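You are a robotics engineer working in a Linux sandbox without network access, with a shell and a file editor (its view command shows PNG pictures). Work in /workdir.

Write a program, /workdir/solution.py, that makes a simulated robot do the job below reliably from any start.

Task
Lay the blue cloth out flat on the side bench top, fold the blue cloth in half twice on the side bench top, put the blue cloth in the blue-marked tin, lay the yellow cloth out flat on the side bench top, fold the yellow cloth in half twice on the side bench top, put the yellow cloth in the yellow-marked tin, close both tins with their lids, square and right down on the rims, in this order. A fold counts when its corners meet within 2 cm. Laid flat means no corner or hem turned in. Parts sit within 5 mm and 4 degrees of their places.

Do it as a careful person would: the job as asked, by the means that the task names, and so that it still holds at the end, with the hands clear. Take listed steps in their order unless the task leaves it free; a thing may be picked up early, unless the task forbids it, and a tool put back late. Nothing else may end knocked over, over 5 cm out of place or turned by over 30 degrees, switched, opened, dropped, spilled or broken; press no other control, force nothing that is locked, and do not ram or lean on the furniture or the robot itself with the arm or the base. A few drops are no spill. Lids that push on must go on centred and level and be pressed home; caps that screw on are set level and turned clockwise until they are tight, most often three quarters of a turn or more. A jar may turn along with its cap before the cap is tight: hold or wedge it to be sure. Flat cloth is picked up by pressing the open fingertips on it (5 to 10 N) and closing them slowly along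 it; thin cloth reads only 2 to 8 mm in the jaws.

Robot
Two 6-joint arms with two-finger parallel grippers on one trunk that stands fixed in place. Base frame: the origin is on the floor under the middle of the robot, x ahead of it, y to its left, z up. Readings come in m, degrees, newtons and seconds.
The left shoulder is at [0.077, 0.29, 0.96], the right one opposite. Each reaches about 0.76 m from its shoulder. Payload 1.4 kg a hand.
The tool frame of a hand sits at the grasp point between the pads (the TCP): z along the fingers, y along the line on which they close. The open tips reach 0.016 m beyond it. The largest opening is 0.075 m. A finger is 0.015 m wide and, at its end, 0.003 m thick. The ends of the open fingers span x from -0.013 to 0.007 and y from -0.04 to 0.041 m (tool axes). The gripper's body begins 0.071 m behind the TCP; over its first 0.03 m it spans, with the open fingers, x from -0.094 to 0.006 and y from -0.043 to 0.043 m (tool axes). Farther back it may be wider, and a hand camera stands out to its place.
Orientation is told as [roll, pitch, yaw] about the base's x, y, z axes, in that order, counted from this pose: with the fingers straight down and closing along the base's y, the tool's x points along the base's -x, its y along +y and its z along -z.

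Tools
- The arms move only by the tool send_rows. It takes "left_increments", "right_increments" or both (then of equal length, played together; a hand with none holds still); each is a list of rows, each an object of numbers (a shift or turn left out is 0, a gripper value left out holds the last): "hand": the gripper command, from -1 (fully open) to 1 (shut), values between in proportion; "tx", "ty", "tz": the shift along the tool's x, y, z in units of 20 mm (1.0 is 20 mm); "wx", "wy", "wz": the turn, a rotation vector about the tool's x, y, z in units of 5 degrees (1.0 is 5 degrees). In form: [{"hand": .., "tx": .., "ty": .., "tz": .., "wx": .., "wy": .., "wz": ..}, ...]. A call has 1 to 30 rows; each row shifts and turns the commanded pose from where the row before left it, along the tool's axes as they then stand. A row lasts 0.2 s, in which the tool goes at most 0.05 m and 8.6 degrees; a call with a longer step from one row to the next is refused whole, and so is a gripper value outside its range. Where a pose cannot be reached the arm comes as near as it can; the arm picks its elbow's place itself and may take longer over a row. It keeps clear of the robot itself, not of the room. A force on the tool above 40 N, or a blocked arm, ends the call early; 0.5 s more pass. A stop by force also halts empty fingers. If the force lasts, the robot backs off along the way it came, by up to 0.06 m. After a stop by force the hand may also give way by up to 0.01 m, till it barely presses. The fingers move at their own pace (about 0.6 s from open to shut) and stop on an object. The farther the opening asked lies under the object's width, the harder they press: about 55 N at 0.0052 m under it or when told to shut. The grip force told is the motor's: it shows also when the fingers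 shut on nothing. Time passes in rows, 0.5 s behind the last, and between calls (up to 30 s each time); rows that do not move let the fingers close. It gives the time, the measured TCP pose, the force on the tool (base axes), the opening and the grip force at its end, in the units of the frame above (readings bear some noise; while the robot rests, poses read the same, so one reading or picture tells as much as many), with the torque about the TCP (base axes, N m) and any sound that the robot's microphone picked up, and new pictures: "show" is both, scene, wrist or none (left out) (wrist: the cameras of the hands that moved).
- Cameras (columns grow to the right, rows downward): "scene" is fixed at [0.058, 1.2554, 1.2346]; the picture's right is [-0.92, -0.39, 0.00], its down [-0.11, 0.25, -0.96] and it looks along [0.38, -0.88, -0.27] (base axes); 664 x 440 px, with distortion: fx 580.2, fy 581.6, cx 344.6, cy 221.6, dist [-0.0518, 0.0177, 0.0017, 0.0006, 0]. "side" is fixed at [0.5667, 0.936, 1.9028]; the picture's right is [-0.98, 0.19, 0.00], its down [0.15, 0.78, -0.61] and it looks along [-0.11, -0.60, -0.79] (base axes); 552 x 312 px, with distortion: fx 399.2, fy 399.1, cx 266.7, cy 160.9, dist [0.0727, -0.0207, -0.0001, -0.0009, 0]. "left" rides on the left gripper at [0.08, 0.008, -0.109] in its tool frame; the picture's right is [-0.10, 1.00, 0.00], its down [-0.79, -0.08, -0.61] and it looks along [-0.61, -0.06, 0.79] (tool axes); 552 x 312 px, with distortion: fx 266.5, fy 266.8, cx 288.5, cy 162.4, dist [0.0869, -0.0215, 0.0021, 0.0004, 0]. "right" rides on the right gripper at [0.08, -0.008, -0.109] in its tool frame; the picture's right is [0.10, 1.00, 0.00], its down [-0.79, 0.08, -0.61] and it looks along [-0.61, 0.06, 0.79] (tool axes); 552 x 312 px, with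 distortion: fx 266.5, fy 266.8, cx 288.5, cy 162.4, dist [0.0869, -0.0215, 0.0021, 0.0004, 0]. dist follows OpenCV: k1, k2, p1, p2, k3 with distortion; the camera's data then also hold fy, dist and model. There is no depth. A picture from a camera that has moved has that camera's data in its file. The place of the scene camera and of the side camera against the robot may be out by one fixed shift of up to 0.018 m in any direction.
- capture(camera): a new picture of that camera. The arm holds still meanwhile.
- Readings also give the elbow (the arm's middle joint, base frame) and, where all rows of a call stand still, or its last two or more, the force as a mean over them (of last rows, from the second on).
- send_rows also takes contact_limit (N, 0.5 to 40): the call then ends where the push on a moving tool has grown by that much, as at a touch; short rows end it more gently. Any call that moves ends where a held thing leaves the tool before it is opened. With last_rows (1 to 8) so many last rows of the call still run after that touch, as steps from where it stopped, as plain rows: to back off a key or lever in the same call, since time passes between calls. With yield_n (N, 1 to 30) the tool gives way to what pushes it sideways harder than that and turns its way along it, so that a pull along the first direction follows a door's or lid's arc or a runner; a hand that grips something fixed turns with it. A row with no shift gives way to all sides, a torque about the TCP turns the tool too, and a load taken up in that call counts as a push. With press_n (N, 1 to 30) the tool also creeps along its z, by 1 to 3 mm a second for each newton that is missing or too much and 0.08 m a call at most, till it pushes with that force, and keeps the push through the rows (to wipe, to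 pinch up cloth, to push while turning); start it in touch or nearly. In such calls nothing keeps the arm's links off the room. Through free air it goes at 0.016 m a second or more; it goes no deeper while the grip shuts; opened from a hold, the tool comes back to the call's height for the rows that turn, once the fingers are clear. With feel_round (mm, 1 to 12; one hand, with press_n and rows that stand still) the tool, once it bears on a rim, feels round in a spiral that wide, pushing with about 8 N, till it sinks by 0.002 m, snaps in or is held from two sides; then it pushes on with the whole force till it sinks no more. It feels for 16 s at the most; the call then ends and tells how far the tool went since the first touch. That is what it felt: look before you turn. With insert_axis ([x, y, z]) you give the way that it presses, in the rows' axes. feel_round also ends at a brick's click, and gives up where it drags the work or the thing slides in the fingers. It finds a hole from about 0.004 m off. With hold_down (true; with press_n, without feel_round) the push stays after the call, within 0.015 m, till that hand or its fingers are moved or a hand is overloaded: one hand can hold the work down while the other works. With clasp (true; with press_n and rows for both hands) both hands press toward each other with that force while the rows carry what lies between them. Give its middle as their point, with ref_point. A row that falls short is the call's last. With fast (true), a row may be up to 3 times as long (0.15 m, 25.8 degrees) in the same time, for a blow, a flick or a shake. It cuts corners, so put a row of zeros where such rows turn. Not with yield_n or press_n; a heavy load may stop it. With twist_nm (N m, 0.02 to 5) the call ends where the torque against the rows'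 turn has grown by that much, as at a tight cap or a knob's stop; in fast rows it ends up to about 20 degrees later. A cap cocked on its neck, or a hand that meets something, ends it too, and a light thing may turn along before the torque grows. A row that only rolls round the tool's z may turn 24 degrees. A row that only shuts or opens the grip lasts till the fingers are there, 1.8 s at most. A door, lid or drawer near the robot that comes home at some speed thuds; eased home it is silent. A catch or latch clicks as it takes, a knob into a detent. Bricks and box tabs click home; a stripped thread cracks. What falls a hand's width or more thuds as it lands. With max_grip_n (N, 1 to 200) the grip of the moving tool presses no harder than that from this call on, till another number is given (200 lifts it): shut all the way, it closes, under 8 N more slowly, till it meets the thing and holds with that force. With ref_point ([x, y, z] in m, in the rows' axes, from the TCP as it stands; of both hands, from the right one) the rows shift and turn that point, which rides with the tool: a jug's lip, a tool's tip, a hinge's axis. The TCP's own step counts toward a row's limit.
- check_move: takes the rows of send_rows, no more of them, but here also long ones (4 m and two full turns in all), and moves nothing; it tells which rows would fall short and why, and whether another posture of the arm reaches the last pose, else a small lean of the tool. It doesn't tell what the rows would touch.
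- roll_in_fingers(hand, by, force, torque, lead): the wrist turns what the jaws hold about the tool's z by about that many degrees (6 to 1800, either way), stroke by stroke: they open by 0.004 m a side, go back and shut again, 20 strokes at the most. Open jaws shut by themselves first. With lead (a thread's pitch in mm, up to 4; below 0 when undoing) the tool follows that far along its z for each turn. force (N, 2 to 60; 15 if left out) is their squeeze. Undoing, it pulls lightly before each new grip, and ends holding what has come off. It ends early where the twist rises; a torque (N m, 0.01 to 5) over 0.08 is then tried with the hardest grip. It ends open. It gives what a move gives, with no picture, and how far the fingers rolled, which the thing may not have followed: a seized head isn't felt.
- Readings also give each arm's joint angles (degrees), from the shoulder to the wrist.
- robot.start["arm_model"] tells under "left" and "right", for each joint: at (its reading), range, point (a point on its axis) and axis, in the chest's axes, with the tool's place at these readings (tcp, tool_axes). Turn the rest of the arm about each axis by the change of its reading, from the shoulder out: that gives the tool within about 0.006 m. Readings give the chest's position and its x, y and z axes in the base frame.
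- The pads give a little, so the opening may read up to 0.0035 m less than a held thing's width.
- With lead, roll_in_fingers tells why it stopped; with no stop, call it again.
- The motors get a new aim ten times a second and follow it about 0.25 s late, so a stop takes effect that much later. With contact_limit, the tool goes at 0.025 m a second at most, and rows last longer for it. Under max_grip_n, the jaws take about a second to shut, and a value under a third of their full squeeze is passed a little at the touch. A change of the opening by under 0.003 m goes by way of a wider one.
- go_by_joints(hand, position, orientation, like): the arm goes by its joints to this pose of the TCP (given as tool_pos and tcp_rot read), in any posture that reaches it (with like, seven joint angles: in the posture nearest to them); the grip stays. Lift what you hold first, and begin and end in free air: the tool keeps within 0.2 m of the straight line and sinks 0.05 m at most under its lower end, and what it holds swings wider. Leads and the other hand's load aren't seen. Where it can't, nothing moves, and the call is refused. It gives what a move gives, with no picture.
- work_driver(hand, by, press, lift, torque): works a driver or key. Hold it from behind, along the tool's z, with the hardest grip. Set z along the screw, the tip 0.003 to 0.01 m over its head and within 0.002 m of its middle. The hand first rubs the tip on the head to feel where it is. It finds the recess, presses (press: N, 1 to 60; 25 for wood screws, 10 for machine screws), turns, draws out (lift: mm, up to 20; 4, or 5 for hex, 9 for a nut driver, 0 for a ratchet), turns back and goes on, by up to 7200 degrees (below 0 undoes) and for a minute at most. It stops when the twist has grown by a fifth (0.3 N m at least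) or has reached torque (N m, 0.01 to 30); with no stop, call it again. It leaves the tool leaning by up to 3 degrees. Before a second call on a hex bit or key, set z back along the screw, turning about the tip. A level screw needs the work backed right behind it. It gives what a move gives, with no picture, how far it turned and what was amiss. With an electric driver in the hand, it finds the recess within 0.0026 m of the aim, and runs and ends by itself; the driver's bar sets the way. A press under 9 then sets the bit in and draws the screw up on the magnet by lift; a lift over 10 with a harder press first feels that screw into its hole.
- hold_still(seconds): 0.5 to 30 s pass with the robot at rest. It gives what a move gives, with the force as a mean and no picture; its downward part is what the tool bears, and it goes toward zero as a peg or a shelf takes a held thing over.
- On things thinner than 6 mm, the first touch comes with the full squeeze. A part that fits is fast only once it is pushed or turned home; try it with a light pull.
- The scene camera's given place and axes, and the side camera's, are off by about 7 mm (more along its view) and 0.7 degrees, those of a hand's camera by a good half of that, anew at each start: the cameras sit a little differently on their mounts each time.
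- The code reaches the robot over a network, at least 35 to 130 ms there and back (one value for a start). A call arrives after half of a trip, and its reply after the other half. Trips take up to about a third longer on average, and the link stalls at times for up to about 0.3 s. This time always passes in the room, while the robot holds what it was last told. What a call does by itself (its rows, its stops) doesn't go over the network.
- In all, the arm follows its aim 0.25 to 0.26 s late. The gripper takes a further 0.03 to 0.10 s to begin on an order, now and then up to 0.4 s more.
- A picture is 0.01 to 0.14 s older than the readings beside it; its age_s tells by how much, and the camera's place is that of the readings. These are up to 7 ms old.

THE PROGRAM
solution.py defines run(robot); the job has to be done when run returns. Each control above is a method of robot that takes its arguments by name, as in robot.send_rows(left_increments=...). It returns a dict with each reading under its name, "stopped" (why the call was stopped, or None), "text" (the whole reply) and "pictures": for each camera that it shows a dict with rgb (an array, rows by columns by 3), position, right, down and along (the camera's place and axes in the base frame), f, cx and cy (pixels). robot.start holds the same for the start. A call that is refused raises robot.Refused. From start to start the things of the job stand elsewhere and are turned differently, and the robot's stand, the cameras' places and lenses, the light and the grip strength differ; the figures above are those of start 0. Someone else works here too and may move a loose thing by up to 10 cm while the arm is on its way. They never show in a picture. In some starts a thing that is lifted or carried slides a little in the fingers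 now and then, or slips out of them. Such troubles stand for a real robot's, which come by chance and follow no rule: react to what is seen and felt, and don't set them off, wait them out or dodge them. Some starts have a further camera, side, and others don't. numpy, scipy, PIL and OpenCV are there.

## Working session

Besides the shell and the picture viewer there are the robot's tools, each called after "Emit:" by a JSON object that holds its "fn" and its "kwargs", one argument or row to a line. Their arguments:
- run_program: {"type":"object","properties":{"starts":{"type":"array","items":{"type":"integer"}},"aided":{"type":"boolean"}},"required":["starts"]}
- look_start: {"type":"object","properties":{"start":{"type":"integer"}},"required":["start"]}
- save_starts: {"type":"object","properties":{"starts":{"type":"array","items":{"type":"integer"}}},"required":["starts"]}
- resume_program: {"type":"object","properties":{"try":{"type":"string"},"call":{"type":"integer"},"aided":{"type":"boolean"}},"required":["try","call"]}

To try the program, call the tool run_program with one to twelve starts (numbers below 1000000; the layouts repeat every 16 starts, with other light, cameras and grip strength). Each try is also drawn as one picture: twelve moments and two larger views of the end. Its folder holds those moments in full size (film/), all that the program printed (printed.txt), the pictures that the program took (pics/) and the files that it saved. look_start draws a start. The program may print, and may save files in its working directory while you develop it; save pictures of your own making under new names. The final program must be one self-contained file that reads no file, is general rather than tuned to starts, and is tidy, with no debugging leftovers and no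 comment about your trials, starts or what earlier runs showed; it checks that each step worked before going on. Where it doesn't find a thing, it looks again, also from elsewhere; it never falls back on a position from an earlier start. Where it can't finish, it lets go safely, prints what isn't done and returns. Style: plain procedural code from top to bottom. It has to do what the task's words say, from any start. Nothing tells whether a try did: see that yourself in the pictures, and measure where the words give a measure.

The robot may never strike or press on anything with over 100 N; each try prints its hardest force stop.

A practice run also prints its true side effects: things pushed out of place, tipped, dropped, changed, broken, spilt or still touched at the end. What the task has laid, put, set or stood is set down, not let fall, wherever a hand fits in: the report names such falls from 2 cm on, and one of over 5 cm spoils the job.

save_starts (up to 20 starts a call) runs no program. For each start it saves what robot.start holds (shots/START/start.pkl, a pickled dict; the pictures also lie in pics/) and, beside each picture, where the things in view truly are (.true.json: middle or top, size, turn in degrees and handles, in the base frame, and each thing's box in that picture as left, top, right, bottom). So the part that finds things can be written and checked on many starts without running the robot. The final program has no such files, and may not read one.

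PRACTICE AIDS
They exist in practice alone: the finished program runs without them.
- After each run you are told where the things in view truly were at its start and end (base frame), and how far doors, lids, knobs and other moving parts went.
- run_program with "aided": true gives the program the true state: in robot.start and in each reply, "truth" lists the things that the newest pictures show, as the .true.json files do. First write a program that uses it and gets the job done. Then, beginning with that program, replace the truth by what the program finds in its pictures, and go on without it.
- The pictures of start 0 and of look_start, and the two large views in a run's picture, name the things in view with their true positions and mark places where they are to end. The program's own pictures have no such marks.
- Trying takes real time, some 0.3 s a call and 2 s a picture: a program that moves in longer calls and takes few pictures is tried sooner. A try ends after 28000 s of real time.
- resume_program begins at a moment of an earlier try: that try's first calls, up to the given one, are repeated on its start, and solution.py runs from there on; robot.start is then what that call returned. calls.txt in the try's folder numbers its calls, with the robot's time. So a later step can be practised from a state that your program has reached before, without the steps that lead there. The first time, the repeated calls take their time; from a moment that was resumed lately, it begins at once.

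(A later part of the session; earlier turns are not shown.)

```bash
cd /workdir/dev; cat p6_fold.py; cat x_flat.py; cat rec.py
```

```text
# ---------------------------------------------------------------- folding

ROUNDS = 30  # of looking at a cloth and doing what it needs next


def side_middle(shape, ends):
    """The point of the outline that lies half way between two corners."""
    return shape["outline"][np.linalg.norm(shape["outline"] - ends[:, None], axis=2).max(0).argmin()]


def fold_fault(shape, folds):
    """By how much the outline is off that of a cloth that is folded in half this often."""
    sides = np.sort(cv2.minAreaRect(shape["outline"].astype(np.float32))[1])
    print("extent", folds, np.round(sides * 1e3), "fill %.2f" % (shape["area"] / sides.prod()))
    return max(np.abs(sides - np.array([0.52, 1.03 / folds]) * CLOTH).max(), (0.9 - shape["area"] / sides.prod()) * CLOTH)


def first_fold(colour, shape):
    """Lift the cloth by the middles of its side hems, so that it hangs doubled, and lay it down with the corners trailing."""
    corners, grips = outline_corners(shape), {}
    for hand, ends in zip(HANDS, (corners[[3, 2]], corners[[0, 1]])):
        yaw = heading(ends[1] - ends[0]) - SIDE[hand] * np.pi / 2
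        grips[hand] = make_grip(hand, shape, side_middle(shape, ends), yaw, 15, margin=0.007)
    if not (all(grips.values()) and pinch(colour, grips, 1)):
        return False
    plan = dict(line=toward(np.pi / 2), rotations={hand: turn((-SIDE[hand] * np.pi / 2 - grip["yaw"]) * UP) @ grip["rotation"]
                                                   for hand, grip in grips.items()})
    middle = work_spot(colour, CLOTH / 2, 0.04)
    STATE["cloths"][colour] = around(middle, 0.13)
    route = ((-0.145, 0.135), (-0.135, 0.115), (-0.055, 0.085), (0.005, 0.03), (0.023, 0.012), (0.035, 0.008))
    if not (hang(plan, middle + [route[0][0], 0], route[0][1]) and [rep("hang")]
            and carry([edge_at(plan, middle + [ahead, 0], up) for ahead, up in route[1:]], stride=0.012)):
        return False
    slip_off(dict.fromkeys(HANDS, np.array([0.025, 0])))
    rep("fold1")
    return True


def tin_lean(colour):
    """By how many degrees the right hand has to lean to reach into the tin."""
    return next((lean for lean in range(0, 43, 3)
                 if leeway("right", tip_pose(STATE["tins"][colour], 0.01, attitude(tins_yaw(), lean * DEG))) > 0), 0)


def hanging_length(colour):
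    """How far the cloth hangs down from the right hand's fingertips, as the left hand's camera sees it."""
    tip, yaw = tip_of(measured("right")), yaw_of(measured("right")[1])
    travel({"left": within_reach("left", viewing_pose("left", tip - 0.07 * UP, 0.33, attitude(yaw - 75 * DEG, 5 * DEG)))}, rest=2)
    view = look("left")
    points = tip + np.arange(-0.13, 0.13, 0.002)[:, None] * np.r_[toward(yaw), 0] - np.arange(0, 0.17, 0.002)[:, None, None] * UP
    parts = blobs(sample(view, cloth_pixels(view, colour), points) > 0.5, 300)
    print("hangs", [(part.any(1).nonzero()[0][-1] * 2, part.any(0).sum() * 2, part.sum() * 4) for part in parts[:1]])
    return parts[0].any(1).nonzero()[0][-1] * 0.002 if parts else 0.0


def second_fold(colour, shape):
    """Lift the doubled cloth by a wide, firm pinch in its middle, which takes both layers, and lay it down to the right."""
    corners = find_quad(shape)
    hem, crease = side_middle(shape, corners[[0, 3]]), side_middle(shape, corners[[1, 2]])
    yaw = heading(corners[3] - corners[0]) - np.pi / 2
    park(["left"])
    grip = make_grip("right", shape, hem + (crease - hem) * V["part"], yaw, tin_lean(colour) * V["lean"], gap=0.064, push=V["p2"])
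    if not (grip and pinch(colour, {"right": grip}, 1)):
        return False
    rep("pinched")
    middle, rotation = work_spot(colour, CLOTH / 2, 0.04) - [0.025, 0], turn(-yaw * UP) @ grip["rotation"]
    STATE["cloths"][colour] = around(middle + [0.02, 0], 0.09)
    route = [{"right": leant(tip_pose(middle + [0, aside], up, rotation), roll * DEG, np.pi / 2)} for aside, up, roll in (
        (0.125, 0.135, 0), (0.11, 0.118, 0), (0.04, 0.085, 10), (-0.01, 0.04, 30), (-0.035, 0.01, 40),
        (-0.055, 0.026, 40), (-0.075, 0.055, 35), (-0.075, 0.09, 10))]
    if not (carry([{"right": here("right", 0.135)}, route[0]], stride=0.015, rest=2) and [rep("hang"), hanging_length(colour)]
            and carry(route[1:5], stride=0.012, rest=1)):
        return False
    move({"right": here("right", 0.016)}, gaps={"right": 0.02}, rest=2, free=False)
    carry(route[5:], stride=0.012)
    rep("fold2")
    return True


def stow(colour, shape):
    """Scoop the folded cloth up by its last fold and trail it into its tin, unless layers are left hanging."""
    corners, tin, square = find_quad(shape), STATE["tins"][colour], tins_yaw()
    yaw = heading(corners[1] - corners[0])
    park(["left"])
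    grip = make_grip("right", shape, corners[0] + 0.42 * (corners[1] - corners[0]), yaw, tin_lean(colour),
                     gap=V["g4"], layers=4, push=13, hover=0.03)
    if not (grip and pinch(colour, {"right": grip}, 1)):
        return False
    rep("pinched")
    ends, length = (shape["outline"] - grip["bite"][1]) @ toward(yaw), ((shape["outline"] - grip["bite"][1]) @ toward(yaw + np.pi / 2)).max()
    spot, rotation = tin - toward(square) * (ends.min() + ends.max()) / 2, turn((square - yaw) * UP) @ grip["rotation"]
    route = [{"right": tip_pose(spot + toward(square + np.pi / 2) * aside, up, rotation)} for aside, up in (
        (0.12, 0.15), (0.055, 0.15), (0.055, length + 0.02), (0.055 - 0.4 * length, 0.9 * length),
        (0.055 - 0.7 * length, 0.65 * length), (0.055 - 0.93 * length, 0.35 * length), (0.05 - length, 0.012))]
    if not carry([{"right": here("right", length, [0, 0.02])}, {"right": here("right", 0.15, [0, 0.02])}], stride=0.02, rest=2):
        return False
    rep("hang")
    print("hang wanted %.0f" % (length * 1e3))
    if hanging_length(colour) > length + 0.035:
        print("the fingers didn't get all layers")
        return False
    if not (carry(route[:2], stride=0.02, rest=3) and carry(route[2:], stride=0.01, rest=1)):
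        return False
    slip_off({"right": toward(square - np.pi / 2) * 0.014})
    rep("stowed")
    print("tin", np.round(tin * 1e3))
    return True


def put_away(colour):
    """Lay the cloth flat, fold it twice and put it in its tin; a fold that has gone wrong is opened again."""
    folds = 0
    for count in range(ROUNDS):
        if OVER(): return False
        set_down(colour)
        park(["right"])
        shape, spare = survey_cloth(colour), 0.02 * (count / ROUNDS) ** 2
        STATE["shape"] = shape; DEV("state"); mark("round")
        if shape is None:
            return False
        if folds == 2 and fold_fault(shape, 2) < 0.018 + spare:
            if stow(colour, shape):
                return True
        elif folds and fold_fault(shape, 1) < 0.014 + spare:
            second_fold(colour, shape)
            folds = 2
        elif flatten(colour, shape, 0.008 + 1.5 * spare):
            first_fold(colour, shape)
            folds = 1
        else:
            folds = 0
    return False

LIMIT=1050
def OVER(): return STATE['reply']['time']>LIMIT
K={4:0,7:1,9:2,12:3,13:4,14:5,15:6,16:7,18:8,19:9,21:10,26:11,0:0,1:1}.get(START,START)
PINCH_PUSH,PINCH_GAP=((14,.034),(8,.046),(14,.042))[K%3]
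V=dict(iron=K%4>0,part=.36,lean=K//2%2,p2=(12,16)[K//4%2])
V['tilt'],V['lead'],V['g4']=((-2.7,.2,.05),(0,.45,.05),(0,.45,.038),(-1,.6,.05))[(K+K//4)%4]
def run(robot):
    begin(robot)
    for colour in COLOURS[::1-2*(START//16%2)]:
        STATE['colour']=colour; print('COLOUR',colour,V,PINCH_PUSH,PINCH_GAP)
        if not put_away(colour): break
        views_of('right',around(STATE['tins'][colour],0.08),2,True); del STATE['cloths'][colour]

# ================= DEV ONLY =================
import os, pickle, time, sys, traceback, builtins, copy
REC = dict(views=[], calls=[], notes=[])
START = int(os.getcwd().split('start')[-1].split('_')[0]) if 'start' in os.getcwd() else -1
_T0 = time.time()
def print(*a, **k):
    with open('log.txt', 'a') as f:
        builtins.print('[%d %.0fs %.0fr]' % (len(REC['calls']), STATE['reply']['time'] if 'reply' in STATE else 0, time.time() - _T0), *a, file=f)
np.set_printoptions(precision=3, suppress=True, linewidth=200)
class Rec:
    def __init__(s, robot): s.r = robot; s.start = robot.start; s.Refused = robot.Refused
    def __getattr__(s, name):
        def call(**k):
            try: out = getattr(s.r, name)(**k)
            except s.r.Refused:
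                print('refused',name); raise
            REC['calls'].append(dict(name=name, out={a: b for a, b in out.items() if a not in ('pictures', 'text', 'truth')}, cmd={h:ARMS[h]['command'] for h in ARMS},by=[f.name for f in traceback.extract_stack()[-6:-1]]))
            if name == 'capture': REC['truth'] = out.get('truth')
            for line in out['text'].splitlines():
                if 'sound' in line or 'heard' in line or 'short' in line: print('   >>', line[:200])
            return out
        return call
_look = look
def keep(v, tag):
    d = {k: x for k, x in v.items() if k != 'rgb'}
    d.update(png=cv2.imencode('.png', v['rgb'])[1], tag=tag, colour=STATE.get('colour'), truth=REC.get('truth'), call=len(REC['calls']), time=STATE['reply']['time']); v['id'] = d['id'] = len(REC['views']); REC['views'].append(d)
def look(hand, tag=None):
    v = _look(hand); v['truth'] = REC.get('truth')
    keep(v, tag or '/'.join(f.name for f in traceback.extract_stack()[-4:-1] if f.name[0] != '<')); return v
def snap(cam, tag=''):
    v = dict(STATE['robot'].capture(camera=cam)['pictures'][cam]); v['hand'] = cam; keep(v, tag); return v
def truth(name, cam='side', tag=None):
    for c in (cam, 'scene'):
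        if c not in STATE['robot'].start['pictures'] and c == 'side' and not REC.get('resumed'): continue
        if tag: snap(c, tag)
        else: STATE['robot'].capture(camera=c)
        t = [t for t in REC['truth'] or [] if t['name'] == name]
        if t: return t if 'lid' in name else t[0]
def mark(name):
    STATE['reply'] = STATE['robot'].hold_still(seconds=0.5)
    n = len(REC['calls']) + REC.get('base', 0)
    pickle.dump(dict(ARMS=ARMS, STATE={k: v for k, v in STATE.items() if k not in ('robot', 'survey')}, n=n), open(f'mark_{n}.pkl', 'wb')); print('MARK', name, n)
def restore(robot, path):
    d = pickle.load(open('/workdir/runs/' + path, 'rb')); ARMS.update(d['ARMS']); STATE.update(d['STATE'], robot=robot); STATE.setdefault('tried',[]); STATE.setdefault('stretches',0); STATE.setdefault('lids',{}); STATE.setdefault('closed',[]); REC.update(base=d['n'], resumed=True)
def dump():
    print('cpu %.0f'%time.process_time())
    pickle.dump(dict(REC, ARMS=ARMS, STATE={k: v for k, v in STATE.items() if k not in ('robot', 'survey')}), open('data.pkl', 'wb'))
def frame_fix(robot):
    T={t['name']:t for t in robot.start.get('truth') or []}
    if 'blue-marked tin' not in T or 'yellow-marked tin' not in T: return
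    a,b=(np.array(T[c+'-marked tin']['top'][:2]) for c in COLOURS); p,q=(STATE['tins'][c] for c in COLOURS)
    R=turn(UP*(heading(q-p)-heading(b-a)))[:2,:2]; STATE['fix']=(R,(p+q)/2-R@(a+b)/2)
def mine(P):
    P=np.array(P,float); R,t=STATE['fix']; return np.concatenate([P[...,:2]@R.T+t,P[...,2:]-0.73],-1)
def DEV(tag,grip=None):
    t=truth(STATE['colour']+' cloth',tag=None if grip is not None else tag,cam='side' if grip is not None else 'scene') if 'fix' in STATE else None
    c=np.full((4,3),np.nan) if t is None else mine(t['own_corners'])
    if grip is not None:
        d=np.linalg.norm(c[:,:2]-grip['target'],axis=1); r=STATE['reply']
        print('  pinch',tag,np.round(grip['target'],2),'yaw %.0f lean %.0f'%(grip['yaw']/DEG,np.arccos(-grip['rotation'][2,2]*.99999)/DEG),'corner',d.argmin(),'off %.0f'%(d.min()*1e3),fingers(tag,grip['bite'][1] if grip['layers'] else np.mean(grip['bite'],0),unit(grip['bite'][1]-grip['bite'][0])))
    elif t is not None and tag!='taut': print(tag,'open',t['lies_open'],'top %.0f'%((t['top_z']-.73)*1e3),'sides',np.round(np.linalg.norm(c-np.roll(c,1,0),axis=1)*1e3),'diag',np.round(np.linalg.norm(c[:2]-c[2:],axis=1)*1e3),'z',np.round(c[:,2]*1e3))
    return t
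_cloth_shape=cloth_shape
def cloth_shape(views,*a,**k):
    s=_cloth_shape(views,*a,**k); REC.setdefault('shapes',[]).append(([v.get('id') for v in views],a,k,sys._getframe(1).f_code.co_name)); return s
def begin(robot):
    set_up(robot); calibrate(); frame_fix(robot); find_bench(STATE['survey']); park(['right']); search_bench(); print('bench',STATE['near'],STATE['far'],{c:o.mean(0) for c,o in STATE['cloths'].items()}); mark('cal')
def rep(tag):
    n=STATE['colour']+' cloth'; t=truth(n,cam='scene',tag=tag) or truth(n) or truth(n,cam='right')
    if not t: return print(tag,'no truth')
    c=mine(t['own_corners'])*1e3; d=np.linalg.norm(c[:,None]-c,axis=2); I=lambda v:str(np.round(v).astype(int).tolist()).replace(' ','')
    if d.max()>130:
        P=min([((0,1),(3,2)),((0,3),(1,2))],key=lambda P:d[P[0]]+d[P[1]]); P=sorted(P,key=lambda p:-c[p[0],1]); s='pairs '+' '.join('%.0f %s+%s'%(d[p],I(c[p[0]]),I(c[p[1]]-c[p[0]])) for p in P)
    else: s='all %.0f at %s %s'%(d.max(),I(c.mean(0)[:2]),I(c-np.r_[c.mean(0)[:2],0]))
    print(tag,s,'top %.0f'%((t['top_z']-.73)*1e3),t.get('lies_open'),*[I((tip_of(measured(h))-above([0,0],0))*1e3)+'%.1f'%(STATE['reply'][h+'_finger_gap']*1e3) for h in HANDS if ARMS[h]['gap']==0])
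    return t
def MARK(plan):
    STATE['plan']=plan; rep('pinched'); mark('pinched'); return True
def variant():
    import fcntl
    with open('/workdir/dev/queue.txt','r+') as f:
        fcntl.flock(f,fcntl.LOCK_EX); L=f.read().splitlines(); f.seek(0); f.truncate(); f.write('\n'.join(L[1:]))
    print('VARIANT',L[0]); return eval('dict(%s)'%L[0])
def fingers(hand,origin,inward):
    p=measured(hand); r=STATE['reply']; g=r[hand+'_finger_gap']; y=p[1][:,1]*np.sign(p[1][:2,1]@inward); t=tip_of(p)-above(origin,0)
    o,i=t-y*g/2,t+y*g/2; F=np.array(r[hand+'_contact_force']); T=np.array(r[hand+'_ft_torque'])
    return 'gap %.1f tilt %.1f outer %.0f,%.1f inner %.0f,%.1f F %.0f,%.0f T %.2f'%(g*1e3,np.arcsin(y[2])/DEG,o[:2]@inward*1e3,o[2]*1e3,i[:2]@inward*1e3,i[2]*1e3,F[:2]@inward,F[2],T[:2]@[inward[1],-inward[0]])
def LREP(tag,grip,colour=None):
    lid=composed(measured('right'),inverse(grip)); T={}
    for cam in ('right','left'):
        STATE['robot'].capture(camera=cam)
        for t in REC['truth'] or []: T.setdefault(t['name'],[]).append(t)
        if 'square tin lid' in T and 'strapped tin pair' in T: break
    if 'square tin lid' not in T: return print(tag,'no truth')
    t=min(T['square tin lid'],key=lambda t:distance(mine(t['centre']),lid[0])); c=lid[0]+lid[1][:,2]*.0175-above([0,0],0); r=STATE['reply']
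    s='%s true-mine %s yaw %.1f tilt %s gap %.1f F %s'%(tag,np.round((mine(t['centre'])-c)*1e3),wrap(t['yaw']*DEG+heading(STATE['fix'][0][:,0])-heading(lid[1][:,0]),np.pi/2)/DEG,t['tilt'],r['right_finger_gap']*1e3,np.round(r['right_contact_force']))
    if colour and 'strapped tin pair' in T:
        p=T['strapped tin pair'][0]; q=np.array(p['centre'][:2])+toward(p['yaw']*DEG+np.pi/2)*(.091 if colour=='yellow' else -.091)
        s+=' | off tin %s z %.0f yaw %.0f pair %s %s'%(np.round((t['centre'][:2]-q)*1e3),(t['centre'][2]-.7475)*1e3,wrap(t['yaw']-p['yaw'],90),p['centre'][:2],p['yaw'])
    print(s)
def restore_at(robot,run,n):
    d=pickle.load(open(f'/workdir/runs/{run}/data.pkl','rb')); ARMS.update(d['ARMS']); STATE.update(d['STATE'],robot=robot,reply=robot.start,tried=[]); REC.update(base=n,resumed=True)
    k=n-d.get('base',0)
    while 'left_tool_pos' not in d['calls'][k-1]['out']: k-=1
    STATE['reply']=dict(d['calls'][k-1]['out'],text='')
    for h in HANDS: ARMS[h].update(command=d['calls'][k-1]['cmd'][h],going=np.zeros(6),gap=OPEN,adrift=False); take_reading(h)
    t=truth(STATE['colour']+' cloth'); c=mine(t['own_corners'])[:,:2]; STATE['cloths'][STATE['colour']]=around(c.mean(0),0.15)
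```

```bash
cd /workdir/dev; cat p3_cloth.py p4_hold.py
```

```text
# ---------------------------------------------------------------- seeing cloth

CLOTH = 0.235  # side of a cloth
TIN, TIN_HEIGHT = 0.168, 0.04
MAP_STEP = 0.001
SEAM = {"blue": 0.04, "yellow": 0.025}  # least contrast of the seam along a hem


def cloth_pixels(view, colour):
    """Mask of the pixels that are more than half cloth of this colour."""
    red, green, blue = np.moveaxis(np.log(cv2.GaussianBlur(view["rgb"].astype(np.float32), (0, 0), 0.8) + 4), 2, 0)
    if colour == "blue":
        return (blue - red > 0.03) & grown(opened(tint(view, colour), 2), 3)
    wood = np.median(np.r_[0.3, (green - blue)[tint(view, "wood")][::10]])
    return (green - blue > wood + 0.24) & grown(opened(tint(view, colour), 2), 13)


def cloth_and_ground(view, colour, inside_tin=False):
    """Masks of the pixels that show this cloth and of those that show what it lies on."""
    clear = ~grown(ARMS[view["hand"]]["fingers"], 7)
    own = cloth_pixels(view, colour)
    ground = grown(opened((tint(view, "wood") | tint(view, COLOURS[colour == "blue"])) & ~own, 2), 5) | inside_tin
    return own & clear, ground & ~own & clear


def in_tins(points, margin):
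    """Mask of the points that lie over a tin or within the margin of one."""
    a, b = STATE["tins"].values()
    along = unit(b - a)
    off = points[..., :2] - (a + b) / 2
    return (np.abs(off @ along) < (distance(a, b) + TIN) / 2 + margin) & (np.abs(off @ [-along[1], along[0]]) < TIN / 2 + margin)


def find_bench(views):
    """Note the bench's nearest and farthest x."""
    points = grid(np.mean(list(STATE["tins"].values()), axis=0) + [0, 0.1], 0.45, 0.004)
    wood = sum(sample(view, tint(view, "wood"), points) for view in views)
    seen = sum(sample(view, ~ARMS[view["hand"]]["fingers"], points) for view in views)
    top = blobs(opened((wood > 0.6 * seen) & (seen > 1.5), 3), 1)[0]
    rows = np.nonzero(top.sum(1) > 20)[0]
    STATE["near"], STATE["far"] = points[rows[0], 0, 0], points[rows[-1], 0, 0]


def cloth_shape(views, colour, middle, half=0.26, height=0.001, step=MAP_STEP, inside_tin=False):
    """The cloth's footprint as the views agree on it, or None."""
    points = grid(middle, half, step, height)
    cloth, bare = np.sum([[sample(view, mask, points) for mask in cloth_and_ground(view, colour, inside_tin)] for view in views], axis=0)
    share = cloth / np.maximum(cloth + bare, 0.9)
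    mask = cv2.GaussianBlur(share, (0, 0), 0.8) > 1 - 0.5 / np.sqrt(np.maximum(cloth + bare, 1))
    parts = blobs(closed(mask, 3) & (in_tins(points, 0.0) == inside_tin), 0.0008 / step ** 2)
    if not parts:
        return None
    contour = max(cv2.findContours(parts[0].astype(np.uint8), cv2.RETR_EXTERNAL, cv2.CHAIN_APPROX_NONE)[0], key=len)[:, 0]
    ring = ndimage.gaussian_filter1d(points[contour[:, 1], contour[:, 0], :2], 1.0, axis=0, mode="wrap")
    ring = np.vstack([ring, ring[:1]])
    length = np.r_[0, np.cumsum(np.linalg.norm(np.diff(ring, axis=0), axis=1))]
    outline = np.stack([np.interp(np.arange(0, length[-1], 0.001), length, ring[:, k]) for k in (0, 1)], -1)
    filled = ndimage.binary_fill_holes(parts[0])
    return dict(outline=outline, points=points[..., :2], mask=filled, area=filled.sum() * step ** 2,
                middle=points[filled][:, :2].mean(0), bare=bare)


def cross(a, b):
    return a[..., 0] * b[..., 1] - a[..., 1] * b[..., 0]


def fit_line(points):
    """A point on the best line, its direction from the first point to the last, and the scatter about it."""
    middle = points.mean(0)
    way = np.linalg.svd(points - middle, full_matrices=False)[2][0]
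    return middle, way * np.sign(way @ (points[-1] - points[0])), cross(points - middle, way).std()


def meeting(a, b):
    """Where two lines (point, direction) meet."""
    return a[0] + a[1] * cross(b[0] - a[0], b[1]) / (cross(a[1], b[1]) or 1e-9)


def along_ring(values, width, axis=0):
    return ndimage.gaussian_filter1d(np.asarray(values, float), width, axis=axis, mode="wrap")


def stitch_brightness(view, colour):
    """A picture in which the pale thread stands out from the cloth."""
    return np.log(view["rgb"] @ ([0.6, 0.4, 0.0] if colour == "blue" else [0.0, 0.3, 0.7]) + 5)


def stitching(view, colour, outline):
    """For each point of the outline, the contrast of a hem's seam just inside it, and how well the view shows that."""
    tangent = np.roll(outline, -4, 0) - np.roll(outline, 4, 0)
    inward = np.c_[-tangent[:, 1], tangent[:, 0], np.zeros(len(outline))] / np.linalg.norm(tangent, axis=1)[:, None]
    points = np.c_[outline, np.full(len(outline), STATE["bench_z"] + 0.001)]
    depths = np.arange(-0.008, 0.008, 0.0005)[:, None, None]
    cloth = cloth_pixels(view, colour)
    edge = along_ring(0.008 - sample(view, cloth, points + depths * inward).sum(0) * 0.0005, 2)
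    across = points + (depths + 0.006 + edge[:, None]) * inward
    shown = sample(view, ~grown(ARMS[view["hand"]]["fingers"], 5), across).min(0) * (np.abs(edge) < 0.007)
    profile = along_ring(sample(view, stitch_brightness(view, colour), across), 4, axis=1)
    ridge = (profile[11:19] - np.maximum(profile[6:14], profile[16:24])).max(0)
    way = view["place"] - points
    return ridge, ndimage.minimum_filter1d(shown, 13, mode="wrap") * way[:, 2] * 0.25 ** 3 / (way * way).sum(1) ** 2


def read_hems(shape, views, colour):
    """Mark the points of the outline that are hem and not fold."""
    ridge, weight = np.array([stitching(view, colour, shape["outline"]) for view in views]).transpose(1, 0, 2)
    shape["views"], shape["shown"] = views, weight.sum(0)
    shape["seam"] = (np.clip(ridge / SEAM[colour], -1, 3) * weight).sum(0) / (shape["shown"] + 0.01)
    shape["hem"] = shape["seam"] > 0.8


def find_vertices(shape):
    """Indices of the outline's kinks, and the angle by which it turns left at each of its points."""
    outline = shape["outline"]
    ahead, behind = np.roll(outline, -12, 0) - outline, outline - np.roll(outline, 12, 0)
    bend = along_ring(np.arctan2(cross(behind, ahead), (ahead * behind).sum(1)), 1)
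    size = np.abs(bend)
    return np.nonzero((size > 35 * DEG) & (size == ndimage.maximum_filter1d(size, 17, mode="wrap")))[0], bend


def find_corners(shape):
    """Indices of the cloth's own corners on the outline: two hems meet there at about a right angle."""
    vertices, bend = find_vertices(shape)
    return [k for k in vertices if 60 * DEG < bend[k] < 112 * DEG
            and all(shape["hem"].take(k + way * np.arange(8, 20), mode="wrap").mean() > 0.5 for way in (1, -1))]


def find_hems(shape):
    """Stretches (first index, last index) of the outline that run along one hem."""
    count = len(shape["outline"])
    hem = ndimage.grey_closing(shape["hem"].astype(np.uint8), 19, mode="wrap") > 0
    hem[find_vertices(shape)[0]] = False
    breaks = np.nonzero(~hem)[0]
    return [(first, last) for first, last in zip(breaks, np.roll(breaks, -1)) if (last - first) % count > 30]


def plan_views(hand, targets, count, sharp):
    """Poses from which the hand's camera sees the targets steeply and from different sides; sharp asks for near ones."""
    rng = STATE["chance"]
    middle = (targets.min(0) + targets.max(0)) / 2
    points = np.c_[targets, np.full(len(targets), STATE["bench_z"])]
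    out = heading(middle - ARMS[hand]["base"][:2])
    clear = np.pad(~grown(ARMS[hand]["fingers"], 25)[12:-12, 12:-12], 12).astype(np.float32)
    options = []
    for _ in range(2500):
        aim = above(middle + rng.uniform(0, 0.7) * (targets[rng.integers(len(targets))] - middle), 0)
        upright = aim, attitude(out + rng.uniform(-100, 100) * DEG, rng.uniform(-36, 10) * DEG)
        rotation = leant(upright, max(rng.uniform(-20, 45), 0) * DEG, out)[1]
        pose = viewing_pose(hand, aim, rng.uniform(0.21, 0.45), rotation, rng.uniform(-0.36, -0.2))
        if pose[0][2] < STATE["bench_z"] + CLEAR + 0.005 or leeway(hand, pose) < 2.5 * DEG:
            continue
        view = dict(ARMS[hand]["lens"])
        view["place"], view["axes"] = lens_pose(hand, pose)
        reach = np.linalg.norm(view["place"] - points, axis=1)
        steep = (view["place"][2] - aim[2]) / reach
        options.append((pose, view["place"], sample(view, clear, points[None])[0] * steep * (0.21 / reach) ** (1.5 if sharp else 0.3)))
        if len(options) == 250:
            break
    poses, places, wanted = [], [], np.ones(len(targets))
    for _ in range(count if options else 0):
        pose, place, seen = max(options, key=lambda o: (o[2] @ wanted) * (0.1 + min([0.12] + [distance(o[1], p) for p in places])))
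        poses.append(pose)
        places.append(place)
        wanted *= np.exp(-2.5 * seen)
    poses.sort(key=lambda pose: solve(hand, pose)[5])
    return poses if ARMS[hand]["joints"][5] < 0 else poses[::-1]


def views_of(hand, targets, count, sharp=False):
    return [look(hand) for pose in plan_views(hand, targets, count, sharp) if travel({hand: pose}, gaps={hand: OPEN}, rest=2)]


def around(middle, radius):
    return np.array([middle[:2] + radius * toward(angle) for angle in np.arange(0, 360, 20) * DEG])


def survey_cloth(colour, height=0.001):
    """Look at the cloth until all of its outline has been seen from close by."""
    targets, views, shape = STATE["cloths"][colour], [], None
    for count in (2, 3, 2, 2):
        views += views_of("left", targets, count, shape is not None)
        middle, rough = (targets.mean(0), True) if shape is None else (shape["middle"], False)
        shape = cloth_shape(views, colour, middle, height=height) if views else None
        if shape is None:
            search_bench()
            targets = STATE["cloths"][colour]
            continue
        read_hems(shape, views, colour)
        STATE["cloths"][colour] = targets = shape["outline"][::20]
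        if not rough:
            targets = shape["outline"][shape["shown"] < 0.05][::8]
            if len(targets) < 8:
                break
    return shape


def find_cloths(views):
    """Note roughly where the cloths lie."""
    middle = np.mean(list(STATE["tins"].values()), axis=0)
    for colour in COLOURS:
        shape = cloth_shape(views, colour, middle + [0, 0.35], 0.5, 0.01, 0.004)
        if shape is not None:
            STATE["cloths"][colour] = shape["outline"][::25]


def search_bench():
    """Sweep the left hand's camera along the bench for the cloths."""
    x = (STATE["near"] + STATE["far"]) / 2
    y = max(tin[1] for tin in STATE["tins"].values())
    find_cloths([view for spot in ([x - 0.1, y + 0.3], [x - 0.1, y + 0.52], [x + 0.08, y + 0.5])
                 for view in views_of("left", around(np.array(spot), 0.15), 1)])


# ---------------------------------------------------------------- pinching cloth

PINCH_GAP = 0.034
PINCH_PUSH = 6.0  # friction adds about 3 N


def clear_of_tins(pose):
    centres, radii = ball_centres(pose), HAND_BALLS[:, 3]
    low = centres[:, 2] - radii < STATE["bench_z"] + TIN_HEIGHT + 0.005
    return not in_tins(centres[low], radii[low] + 0.005).any()


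def has_room(hand, pose, allowance=0.0):
    return leeway(hand, pose) > -allowance * 2 and clearance({hand: pose}) > ARM_ROOM - allowance and clear_of_tins(pose)


def closing_pose(grip, part, height=0.0):
    """The pose when the jaws have shut by this part.

    Two fingers on the cloth close evenly and pinch up its top layer. In a scoop the inner finger
    stays and pins all layers, and the hand tilts to keep the outer one on the bench, under their hems.
    """
    outer, inner = grip["bite"]
    if not grip["layers"]:
        return tip_pose((outer + inner) / 2, height, grip["rotation"])
    gap = distance(outer, inner) * (1 - part)
    tilt = min(np.arctan2(0.001 + 0.00065 * grip["layers"], gap) + V["tilt"] * DEG, 7 * DEG)
    pose = tip_pose(inner + (outer - inner) * (1 - part) / 2, height + np.sin(tilt) * gap / 2, grip["rotation"])
    return leant(pose, tilt, heading(inner - outer))


def find_bite(grip, mask):
    """The places (outer, inner) of the two fingertips nearest to the grip's target, or None."""
    points, target = grip["points"], grip["target"]
    across = toward(grip["yaw"] + np.pi / 2)
    if grip["layers"]:
        strip = (points[mask & (np.abs(cross(points - target, across)) < 0.008)] - target) @ across
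        if len(strip) < 600:
            return None
        way = -np.sign(strip.mean())
        edge = target + way * across * np.percentile(way * strip, 99)
        return edge + way * across * 0.012, edge - way * across * (grip["gap"] - 0.003)
    depth = ndimage.distance_transform_edt(mask) * MAP_STEP
    rows, columns = np.round(across * grip["gap"] / 2 / MAP_STEP).astype(int)
    room = np.minimum(np.roll(depth, (rows, columns), (0, 1)), np.roll(depth, (-rows, -columns), (0, 1)))
    spot = points.reshape(-1, 2)[np.where(room >= grip["margin"], np.linalg.norm(points - target, axis=2), 1).argmin()]
    if distance(spot, target) > 0.025 + grip["gap"] / 2:
        return None
    return sorted([spot + across * grip["gap"] / 2, spot - across * grip["gap"] / 2], key=lambda tip: distance(tip, target))


def make_grip(hand, shape, target, yaw, lean=0, **details):
    """A pinch with this yaw next to the target, or None; a scoop, if layers are given.

    It leans by as nearly this many degrees as the hand can. Its margin is from the cloth's edge to a fingertip.
    """
    row, column = np.round((target - shape["points"][0, 0]) / MAP_STEP).astype(int)
    half = int(2.4 * details.get("gap", PINCH_GAP) / MAP_STEP)
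    near = np.s_[max(row - half, 0):row + half, max(column - half, 0):column + half]
    grip = dict(points=shape["points"][near], mask=shape["mask"][near], target=target, yaw=yaw,
                gap=PINCH_GAP, layers=0, margin=0.012, hover=0.018, push=PINCH_PUSH) | details
    grip["bite"] = find_bite(grip, grip["mask"])
    if grip["bite"] is None or in_tins(np.array(grip["bite"]), 0.022).any():
        return None
    for angle in sorted(range(-21, 43, 3), key=lambda angle: abs(angle - lean)):
        grip.update(rotation=attitude(yaw, angle * DEG), cost=abs(angle * DEG) + distance(grip["bite"][0], target) / 0.02)
        poses = closing_pose(grip, 1), closing_pose(grip, 0, 0.04)
        if all(leeway(hand, pose) > DEG for pose in poses) and clear_of_tins(poses[0]):
            return grip
    return None


def find_grips(hand, shape, target):
    """All ways for the hand to pinch the cloth next to the target."""
    yaws = heading(target - ARMS[hand]["base"][:2]) + np.arange(-105, 106, 15) * DEG
    return [grip for yaw in yaws if (grip := make_grip(hand, shape, target, yaw))]


def holds(hand):
    return STATE["reply"][hand + "_finger_gap"] > 0.0004


def follow_edge(grip, own, bare):
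    """Shift the grip's target and mask to where the cloth's edge shows now; tell whether it was found."""
    off = np.linalg.norm(grip["points"] - grip["target"], axis=2)
    if grip["mask"][off < 0.025].all():
        return (bare & shrunk(grip["mask"], 15)).sum() < 300
    seen = (own * 0.6 - bare) * np.exp(-(off / 0.03) ** 2)
    area = np.pad(grip["mask"] * 2.0 - 1, 35, mode="edge")
    score = cv2.matchTemplate(area.astype(np.float32), seen.astype(np.float32), cv2.TM_CCORR) / (np.abs(seen).sum() + 30)
    shifts = 35 - np.indices(score.shape)
    best = (score - 0.004 * np.hypot(*shifts)).argmax()
    shift = shifts.reshape(2, -1)[:, best]
    print("   follow", shift, "%.2f" % score.flat[best])
    mask = ndimage.shift(grip["mask"], shift, order=0, mode="nearest")
    grip.update(target=grip["target"] + shift * MAP_STEP, mask=grown(mask, 15) & ~bare & (mask | own))
    return score.flat[best] > 0.45


def bite_with_room(hand, grip, planned):
    """The bite at the grip's target, or nearer to the planned place if the hand has no room there; or None."""
    for part in (0, 0.3, 0.6, 1):
        bite = find_bite(dict(grip, target=grip["target"] + (planned - grip["target"]) * part), grip["mask"])
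        if bite and all(has_room(hand, closing_pose(dict(grip, bite=bite), 0, height), 0.006) for height in (0, 0.03)):
            return bite
    return None


def approach(hand, colour, grip):
    """Look at the place from close by and bring the open fingertips just over it."""
    rotation, spot = grip["rotation"], np.mean(grip["bite"], axis=0)
    lookouts = [within_reach(hand, tip_pose(spot - back * toward(grip["yaw"]), 0.058, rotation)) for back in (0.03, 0.015, 0)]
    lookout = next((pose for pose in lookouts if has_room(hand, pose)), lookouts[-1])
    if not (travel({hand: within_reach(hand, tip_pose(spot, 0.08, rotation))}, gaps={hand: OPEN}) and move({hand: lookout}, rest=2)):
        return False
    view = look(hand)
    level = np.dstack([grip["points"], np.full(grip["mask"].shape, STATE["bench_z"] + 0.001)])
    found = follow_edge(grip, *(sample(view, mask, level) > 0.5 for mask in cloth_and_ground(view, colour)))
    bite = found and bite_with_room(hand, grip, spot)
    if not bite:
        print("the cloth isn't where it was seen", found, find_bite(grip, grip["mask"]) is not None)
        return False
    grip["bite"] = bite
    high, low = closing_pose(grip, 0, 0.05), closing_pose(grip, 0, grip["hover"])
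    play({hand: straight(aimed(hand), high, 2) + straight(high, low, 3)}, gaps={hand: distance(*bite)}, rest=2)
    settle({hand: low}, 0.0015)
    return not cut_short()


def shut_on(grips):
    """Press the fingertips down and shut them slowly; return the hands that got nothing, open and lifted again."""
    steps = int(min(grip["gap"] for grip in grips.values()) / 0.0033)  # the jaws don't follow shorter ones
    parts = np.delete(np.linspace(0, 1, steps + 1), -2).repeat(2 if steps < 15 else 1)
    push = max(grip["push"] for grip in grips.values())
    paths = {hand: [closing_pose(grip, part) for part in parts] for hand, grip in grips.items()}
    gaps = {hand: distance(*grip["bite"]) * (1 - parts) for hand, grip in grips.items()}
    slants = {hand: V["lead"] * unit(grip["bite"][1] - grip["bite"][0]) for hand, grip in grips.items() if grip["layers"]}
    done = play({hand: straight(aimed(hand), path[0], 5) + path[:1] * 2 for hand, path in paths.items()},
                push=[0, 0, 0, 0, 0, push / 2, push], slants=slants, rest=1, free=False)
    for _ in range(10 if done else 0):  # a ply that slides in the closing jaws ends the call
        k = min(np.count_nonzero(gaps[hand][:-1] > STATE["reply"][hand + "_finger_gap"] - 0.003) for hand in grips)
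        done = play({hand: paths[hand][k:] for hand in grips}, {hand: gaps[hand][k:] for hand in grips}, push, slants, rest=2, free=False)
        if done or "left the tool" not in cut_short():
            break
    for hand in grips:
        if done and STATE["reply"][hand + "_finger_gap"] > 0.005:  # the cloth has wedged the jaws
            print("wedged", STATE["reply"][hand + "_finger_gap"], STATE["reply"][hand + "_gripper_force"])
            play({hand: paths[hand][-1:]}, {hand: [STATE["reply"][hand + "_finger_gap"] + 0.005] * 2 + [0]}, push, slants, rest=5, free=False)
        DEV(hand, grips[hand])
    if done:
        move({hand: here(hand, 0.012) for hand in grips}, stride=0.005, rest=2)
    missed = [hand for hand in grips if not (done and holds(hand))]
    if missed:
        move({hand: closing_pose(grips[hand], 1, 0.012) for hand in missed}, gaps={hand: PINCH_GAP for hand in missed}, rest=2)
        rise(missed, 0.06, stride=0.02)
    return missed


def pinch(colour, grips, tries=3):
    """Pinch the cloth with one hand or with both at once, trying again with a wider bite where it fails."""
    missed = list(grips)
    for _ in range(tries):
        if not all(approach(hand, colour, grips[hand]) for hand in missed):
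            return False
        missed = shut_on({hand: grips[hand] for hand in missed})
        if not missed:
            return all(holds(hand) for hand in grips)
        for hand in missed:
            grips[hand]["gap"] += 0.007
    return False


def release(shifts, gap=PINCH_GAP, push=0.0):
    """Open the fingers while the hands shift, which smooths the pinched cloth out."""
    play({hand: [aimed(hand)] * 2 + straight(aimed(hand), (aimed(hand)[0] + np.r_[shift, 0], aimed(hand)[1]), 10)
          for hand, shift in shifts.items()},
         gaps={hand: np.r_[0, np.linspace(0, gap, 10)] for hand in shifts}, push=[push / 2, push], rest=1, free=False)


def carry(route, stride=0.025, **options):
    """Move the hands in step through a list of their poses; tell whether they still hold cloth."""
    paths = {hand: [] for hand in route[0]}
    last = {hand: aimed(hand) for hand in paths}
    for goals in map(apart, route):
        count = max(steps_between(last[hand], goals[hand], stride) for hand in paths)
        for poses in zip(*(straight(last[hand], goals[hand], count) for hand in paths)):
            for hand, pose in apart(dict(zip(paths, poses))).items():
                paths[hand].append(pose)
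        last = goals
    return play(paths, free=False, **options) and all(holds(hand) for hand in paths)


def here(hand, height, shift=0.0):
    """The hand's present pose, with the fingertips at this height and shifted."""
    return tip_pose(tip_of(aimed(hand))[:2] + shift, height, aimed(hand)[1])


def work_spot(colour, depth=CLOTH, wanted=0.02):
    """The middle of a place for cloth of this depth: near the robot, between the tins and the other cloth."""
    x = max(STATE["near"] + 0.04 + depth / 2, ARMS["left"]["base"][0] + 0.345)
    lowest = max(tin[1] for tin in STATE["tins"].values()) + TIN / 2 + CLOTH / 2 + 0.045
    y = max(wanted, lowest + 0.035)
    for other, outline in STATE["cloths"].items():
        beside = outline[np.abs(outline[:, 0] - x) < depth / 2 + 0.04]
        if other != colour and len(beside):
            y = min(y, beside[:, 1].min() - CLOTH / 2 - 0.04)
    return np.array([x, max(y, lowest)])


def set_down(colour):
    """Lower cloth that the hands may still hold on to the free part of the bench and let go."""
    shut = [hand for hand in HANDS if ARMS[hand]["gap"] == 0]
    if not shut:
        return
    tips = np.array([tip_of(measured(hand)) for hand in shut])
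    if any(holds(hand) for hand in shut):
        if tips[:, 2].max() > STATE["bench_z"] + 0.1:
            shift = work_spot(colour) - tips[:, :2].mean(0)
            carry([{hand: here(hand, 0.22, shift) for hand in shut}])
        carry([{hand: here(hand, 0.02) for hand in shut}])
    release({hand: np.zeros(2) for hand in shut})
    rise(shut, 0.08, stride=0.02)


# ---------------------------------------------------------------- holding an edge with both hands

def jaws(grip):
    """Where the fingertips meet."""
    return tip_of(closing_pose(grip, 1))[:2]


def tilted_away(hand, grips):
    """The pose in which a hand that holds its grip leaves room for the other one, or None."""
    grip, other = grips[hand], grips[OTHER[hand]]
    ways = heading(jaws(other) - jaws(grip)), -SIDE[hand] * np.pi / 2
    for spare, lean, way in itertools.product((0.022, 0.004), range(0, 57, 8), ways):
        pose = within_reach(hand, leant(closing_pose(grip, 1, 0.006), lean * DEG, way))
        if leeway(hand, pose) > 0 and clear_of_tins(pose) and all(
                clearance({hand: pose, OTHER[hand]: tip_pose(jaws(other), height, other["rotation"])}) > ARM_ROOM + spare
                for height in (0, 0.04, 0.08)):
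            return pose
    return None


def plan_hold(shape, edges):
    """The best grips on the two ends of one of the edges (cost, end, end, shortfall), or None.

    The edge is to be turned to run along y. Then the hands have the plan's rotations, and the edge
    faces along x (way +1) or against it (way -1). Jaws that close along the corners' diagonals leave the fewest waves.
    """
    options, known = [], {}
    for cost, first, last, shortfall in edges:
        for ends, shift in (((first, last), shortfall / 2), ((last, first), -shortfall / 2)):
            twist = wrap(np.pi / 2 - heading(ends[0] - ends[1]))
            way = 1 if cross(ends[0] - ends[1], shape["middle"] - ends[1]) > 0 else -1
            if abs(twist) > 115 * DEG:
                continue
            keys = [(hand, *end) for hand, end in zip(HANDS, ends)]
            for key in set(keys) - set(known):
                known[key] = find_grips(key[0], shape, np.array(key[1:]))
            for pair in itertools.product(*(known[key] for key in keys)):
                wanted = np.array([grip["yaw"] + twist for grip in pair])
                yaws = np.clip(wanted, -55 * DEG, 55 * DEG)
                effort = (2 * abs(wanted - yaws) + 1.2 * abs(yaws - np.array([-45, 45]) * way * DEG)).sum()
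                options.append(dict(cost=cost + (effort + sum(grip["cost"] for grip in pair) + abs(twist)) / 2,
                                    grips=dict(zip(HANDS, pair)), yaws=yaws, way=way, shift=shift))
    for plan in sorted(options, key=lambda plan: plan["cost"])[:300]:
        for first in HANDS:
            if tilted_away(first, plan["grips"]):
                return dict(plan, first=first, line=toward(np.pi / 2), rotations=dict(zip(HANDS, map(attitude, plan["yaws"]))))
    return None


def pinch_both(colour, plan):
    """Pinch with both hands at once, or one after the other where they are too close for that."""
    grips, first = plan["grips"], plan["first"]
    if all(clearance({hand: closing_pose(grip, 0, 0.018 if hand == first else height) for hand, grip in grips.items()})
           > ARM_ROOM + 0.016 for height in (0.018, 0.08)):
        return pinch(colour, {hand: grips[hand] for hand in (first, OTHER[first])})
    return pinch(colour, {first: grips[first]}) and carry([{first: tilted_away(first, grips) or here(first, 0.006)}]) \
        and pinch(colour, {OTHER[first]: grips[OTHER[first]]})


def span():
    return distance(*(tip_of(measured(hand)) for hand in HANDS))


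def edge_at(plan, middle, height):
    """Poses of the hands that hold the edge along the plan's line, with its middle there."""
    return {hand: tip_pose(middle + SIDE[hand] * plan["line"] * plan["width"] / 2, height, plan["rotations"][hand]) for hand in HANDS}


def hang(plan, middle, height):
    """Lift the pinched edge to this place, turn it to run along the plan's line and pull it taut."""
    plan["width"] = span()
    first, last = {hand: here(hand, 0.05) for hand in HANDS}, edge_at(plan, middle + overhang(plan), height)
    route = [first]
    for k, poses in enumerate(zip(*(straight(first[hand], last[hand], 4) for hand in HANDS))):
        left, right = (tip_of(pose)[:2] for pose in poses)
        route.append({hand: tip_pose((left + right) / 2 + SIDE[hand] * unit(left - right) * plan["width"] / 2,
                                     max(height * (0.55, 0.8, 0.95, 1)[k], 0.13), pose[1]) for hand, pose in zip(HANDS, poses)})
    if not carry(route, rest=3):
        return False
    while plan["width"] < 1.3 * CLOTH and span() > plan["width"] - 0.01:
        plan["width"] += 0.013
        if not carry([edge_at(plan, middle + overhang(plan), height)], stride=0.004, rest=2):
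            return False
    print("taut at %.3f of %.3f" % (span(), plan["width"]))
    plan["width"] = span() + 0.004
    return True


def overhang(plan):
    """The shift that keeps a long held edge away from the tins."""
    return np.array([0, max(plan["width"] - CLOTH, 0) / 2])


def slip_off(shifts):
    """Open the fingers just above the cloth, so that scooped hems unfold, and draw the hands outward and up."""
    move({hand: here(hand, 0.014, shift * 0.3) for hand, shift in shifts.items()}, gaps={hand: 0.022 for hand in shifts},
         stride=0.004, rest=2, free=False)
    move({hand: within_reach(hand, here(hand, 0.035, shift * 0.7)) for hand, shift in shifts.items()}, stride=0.01, free=False)
    rise(shifts, 0.08)
```

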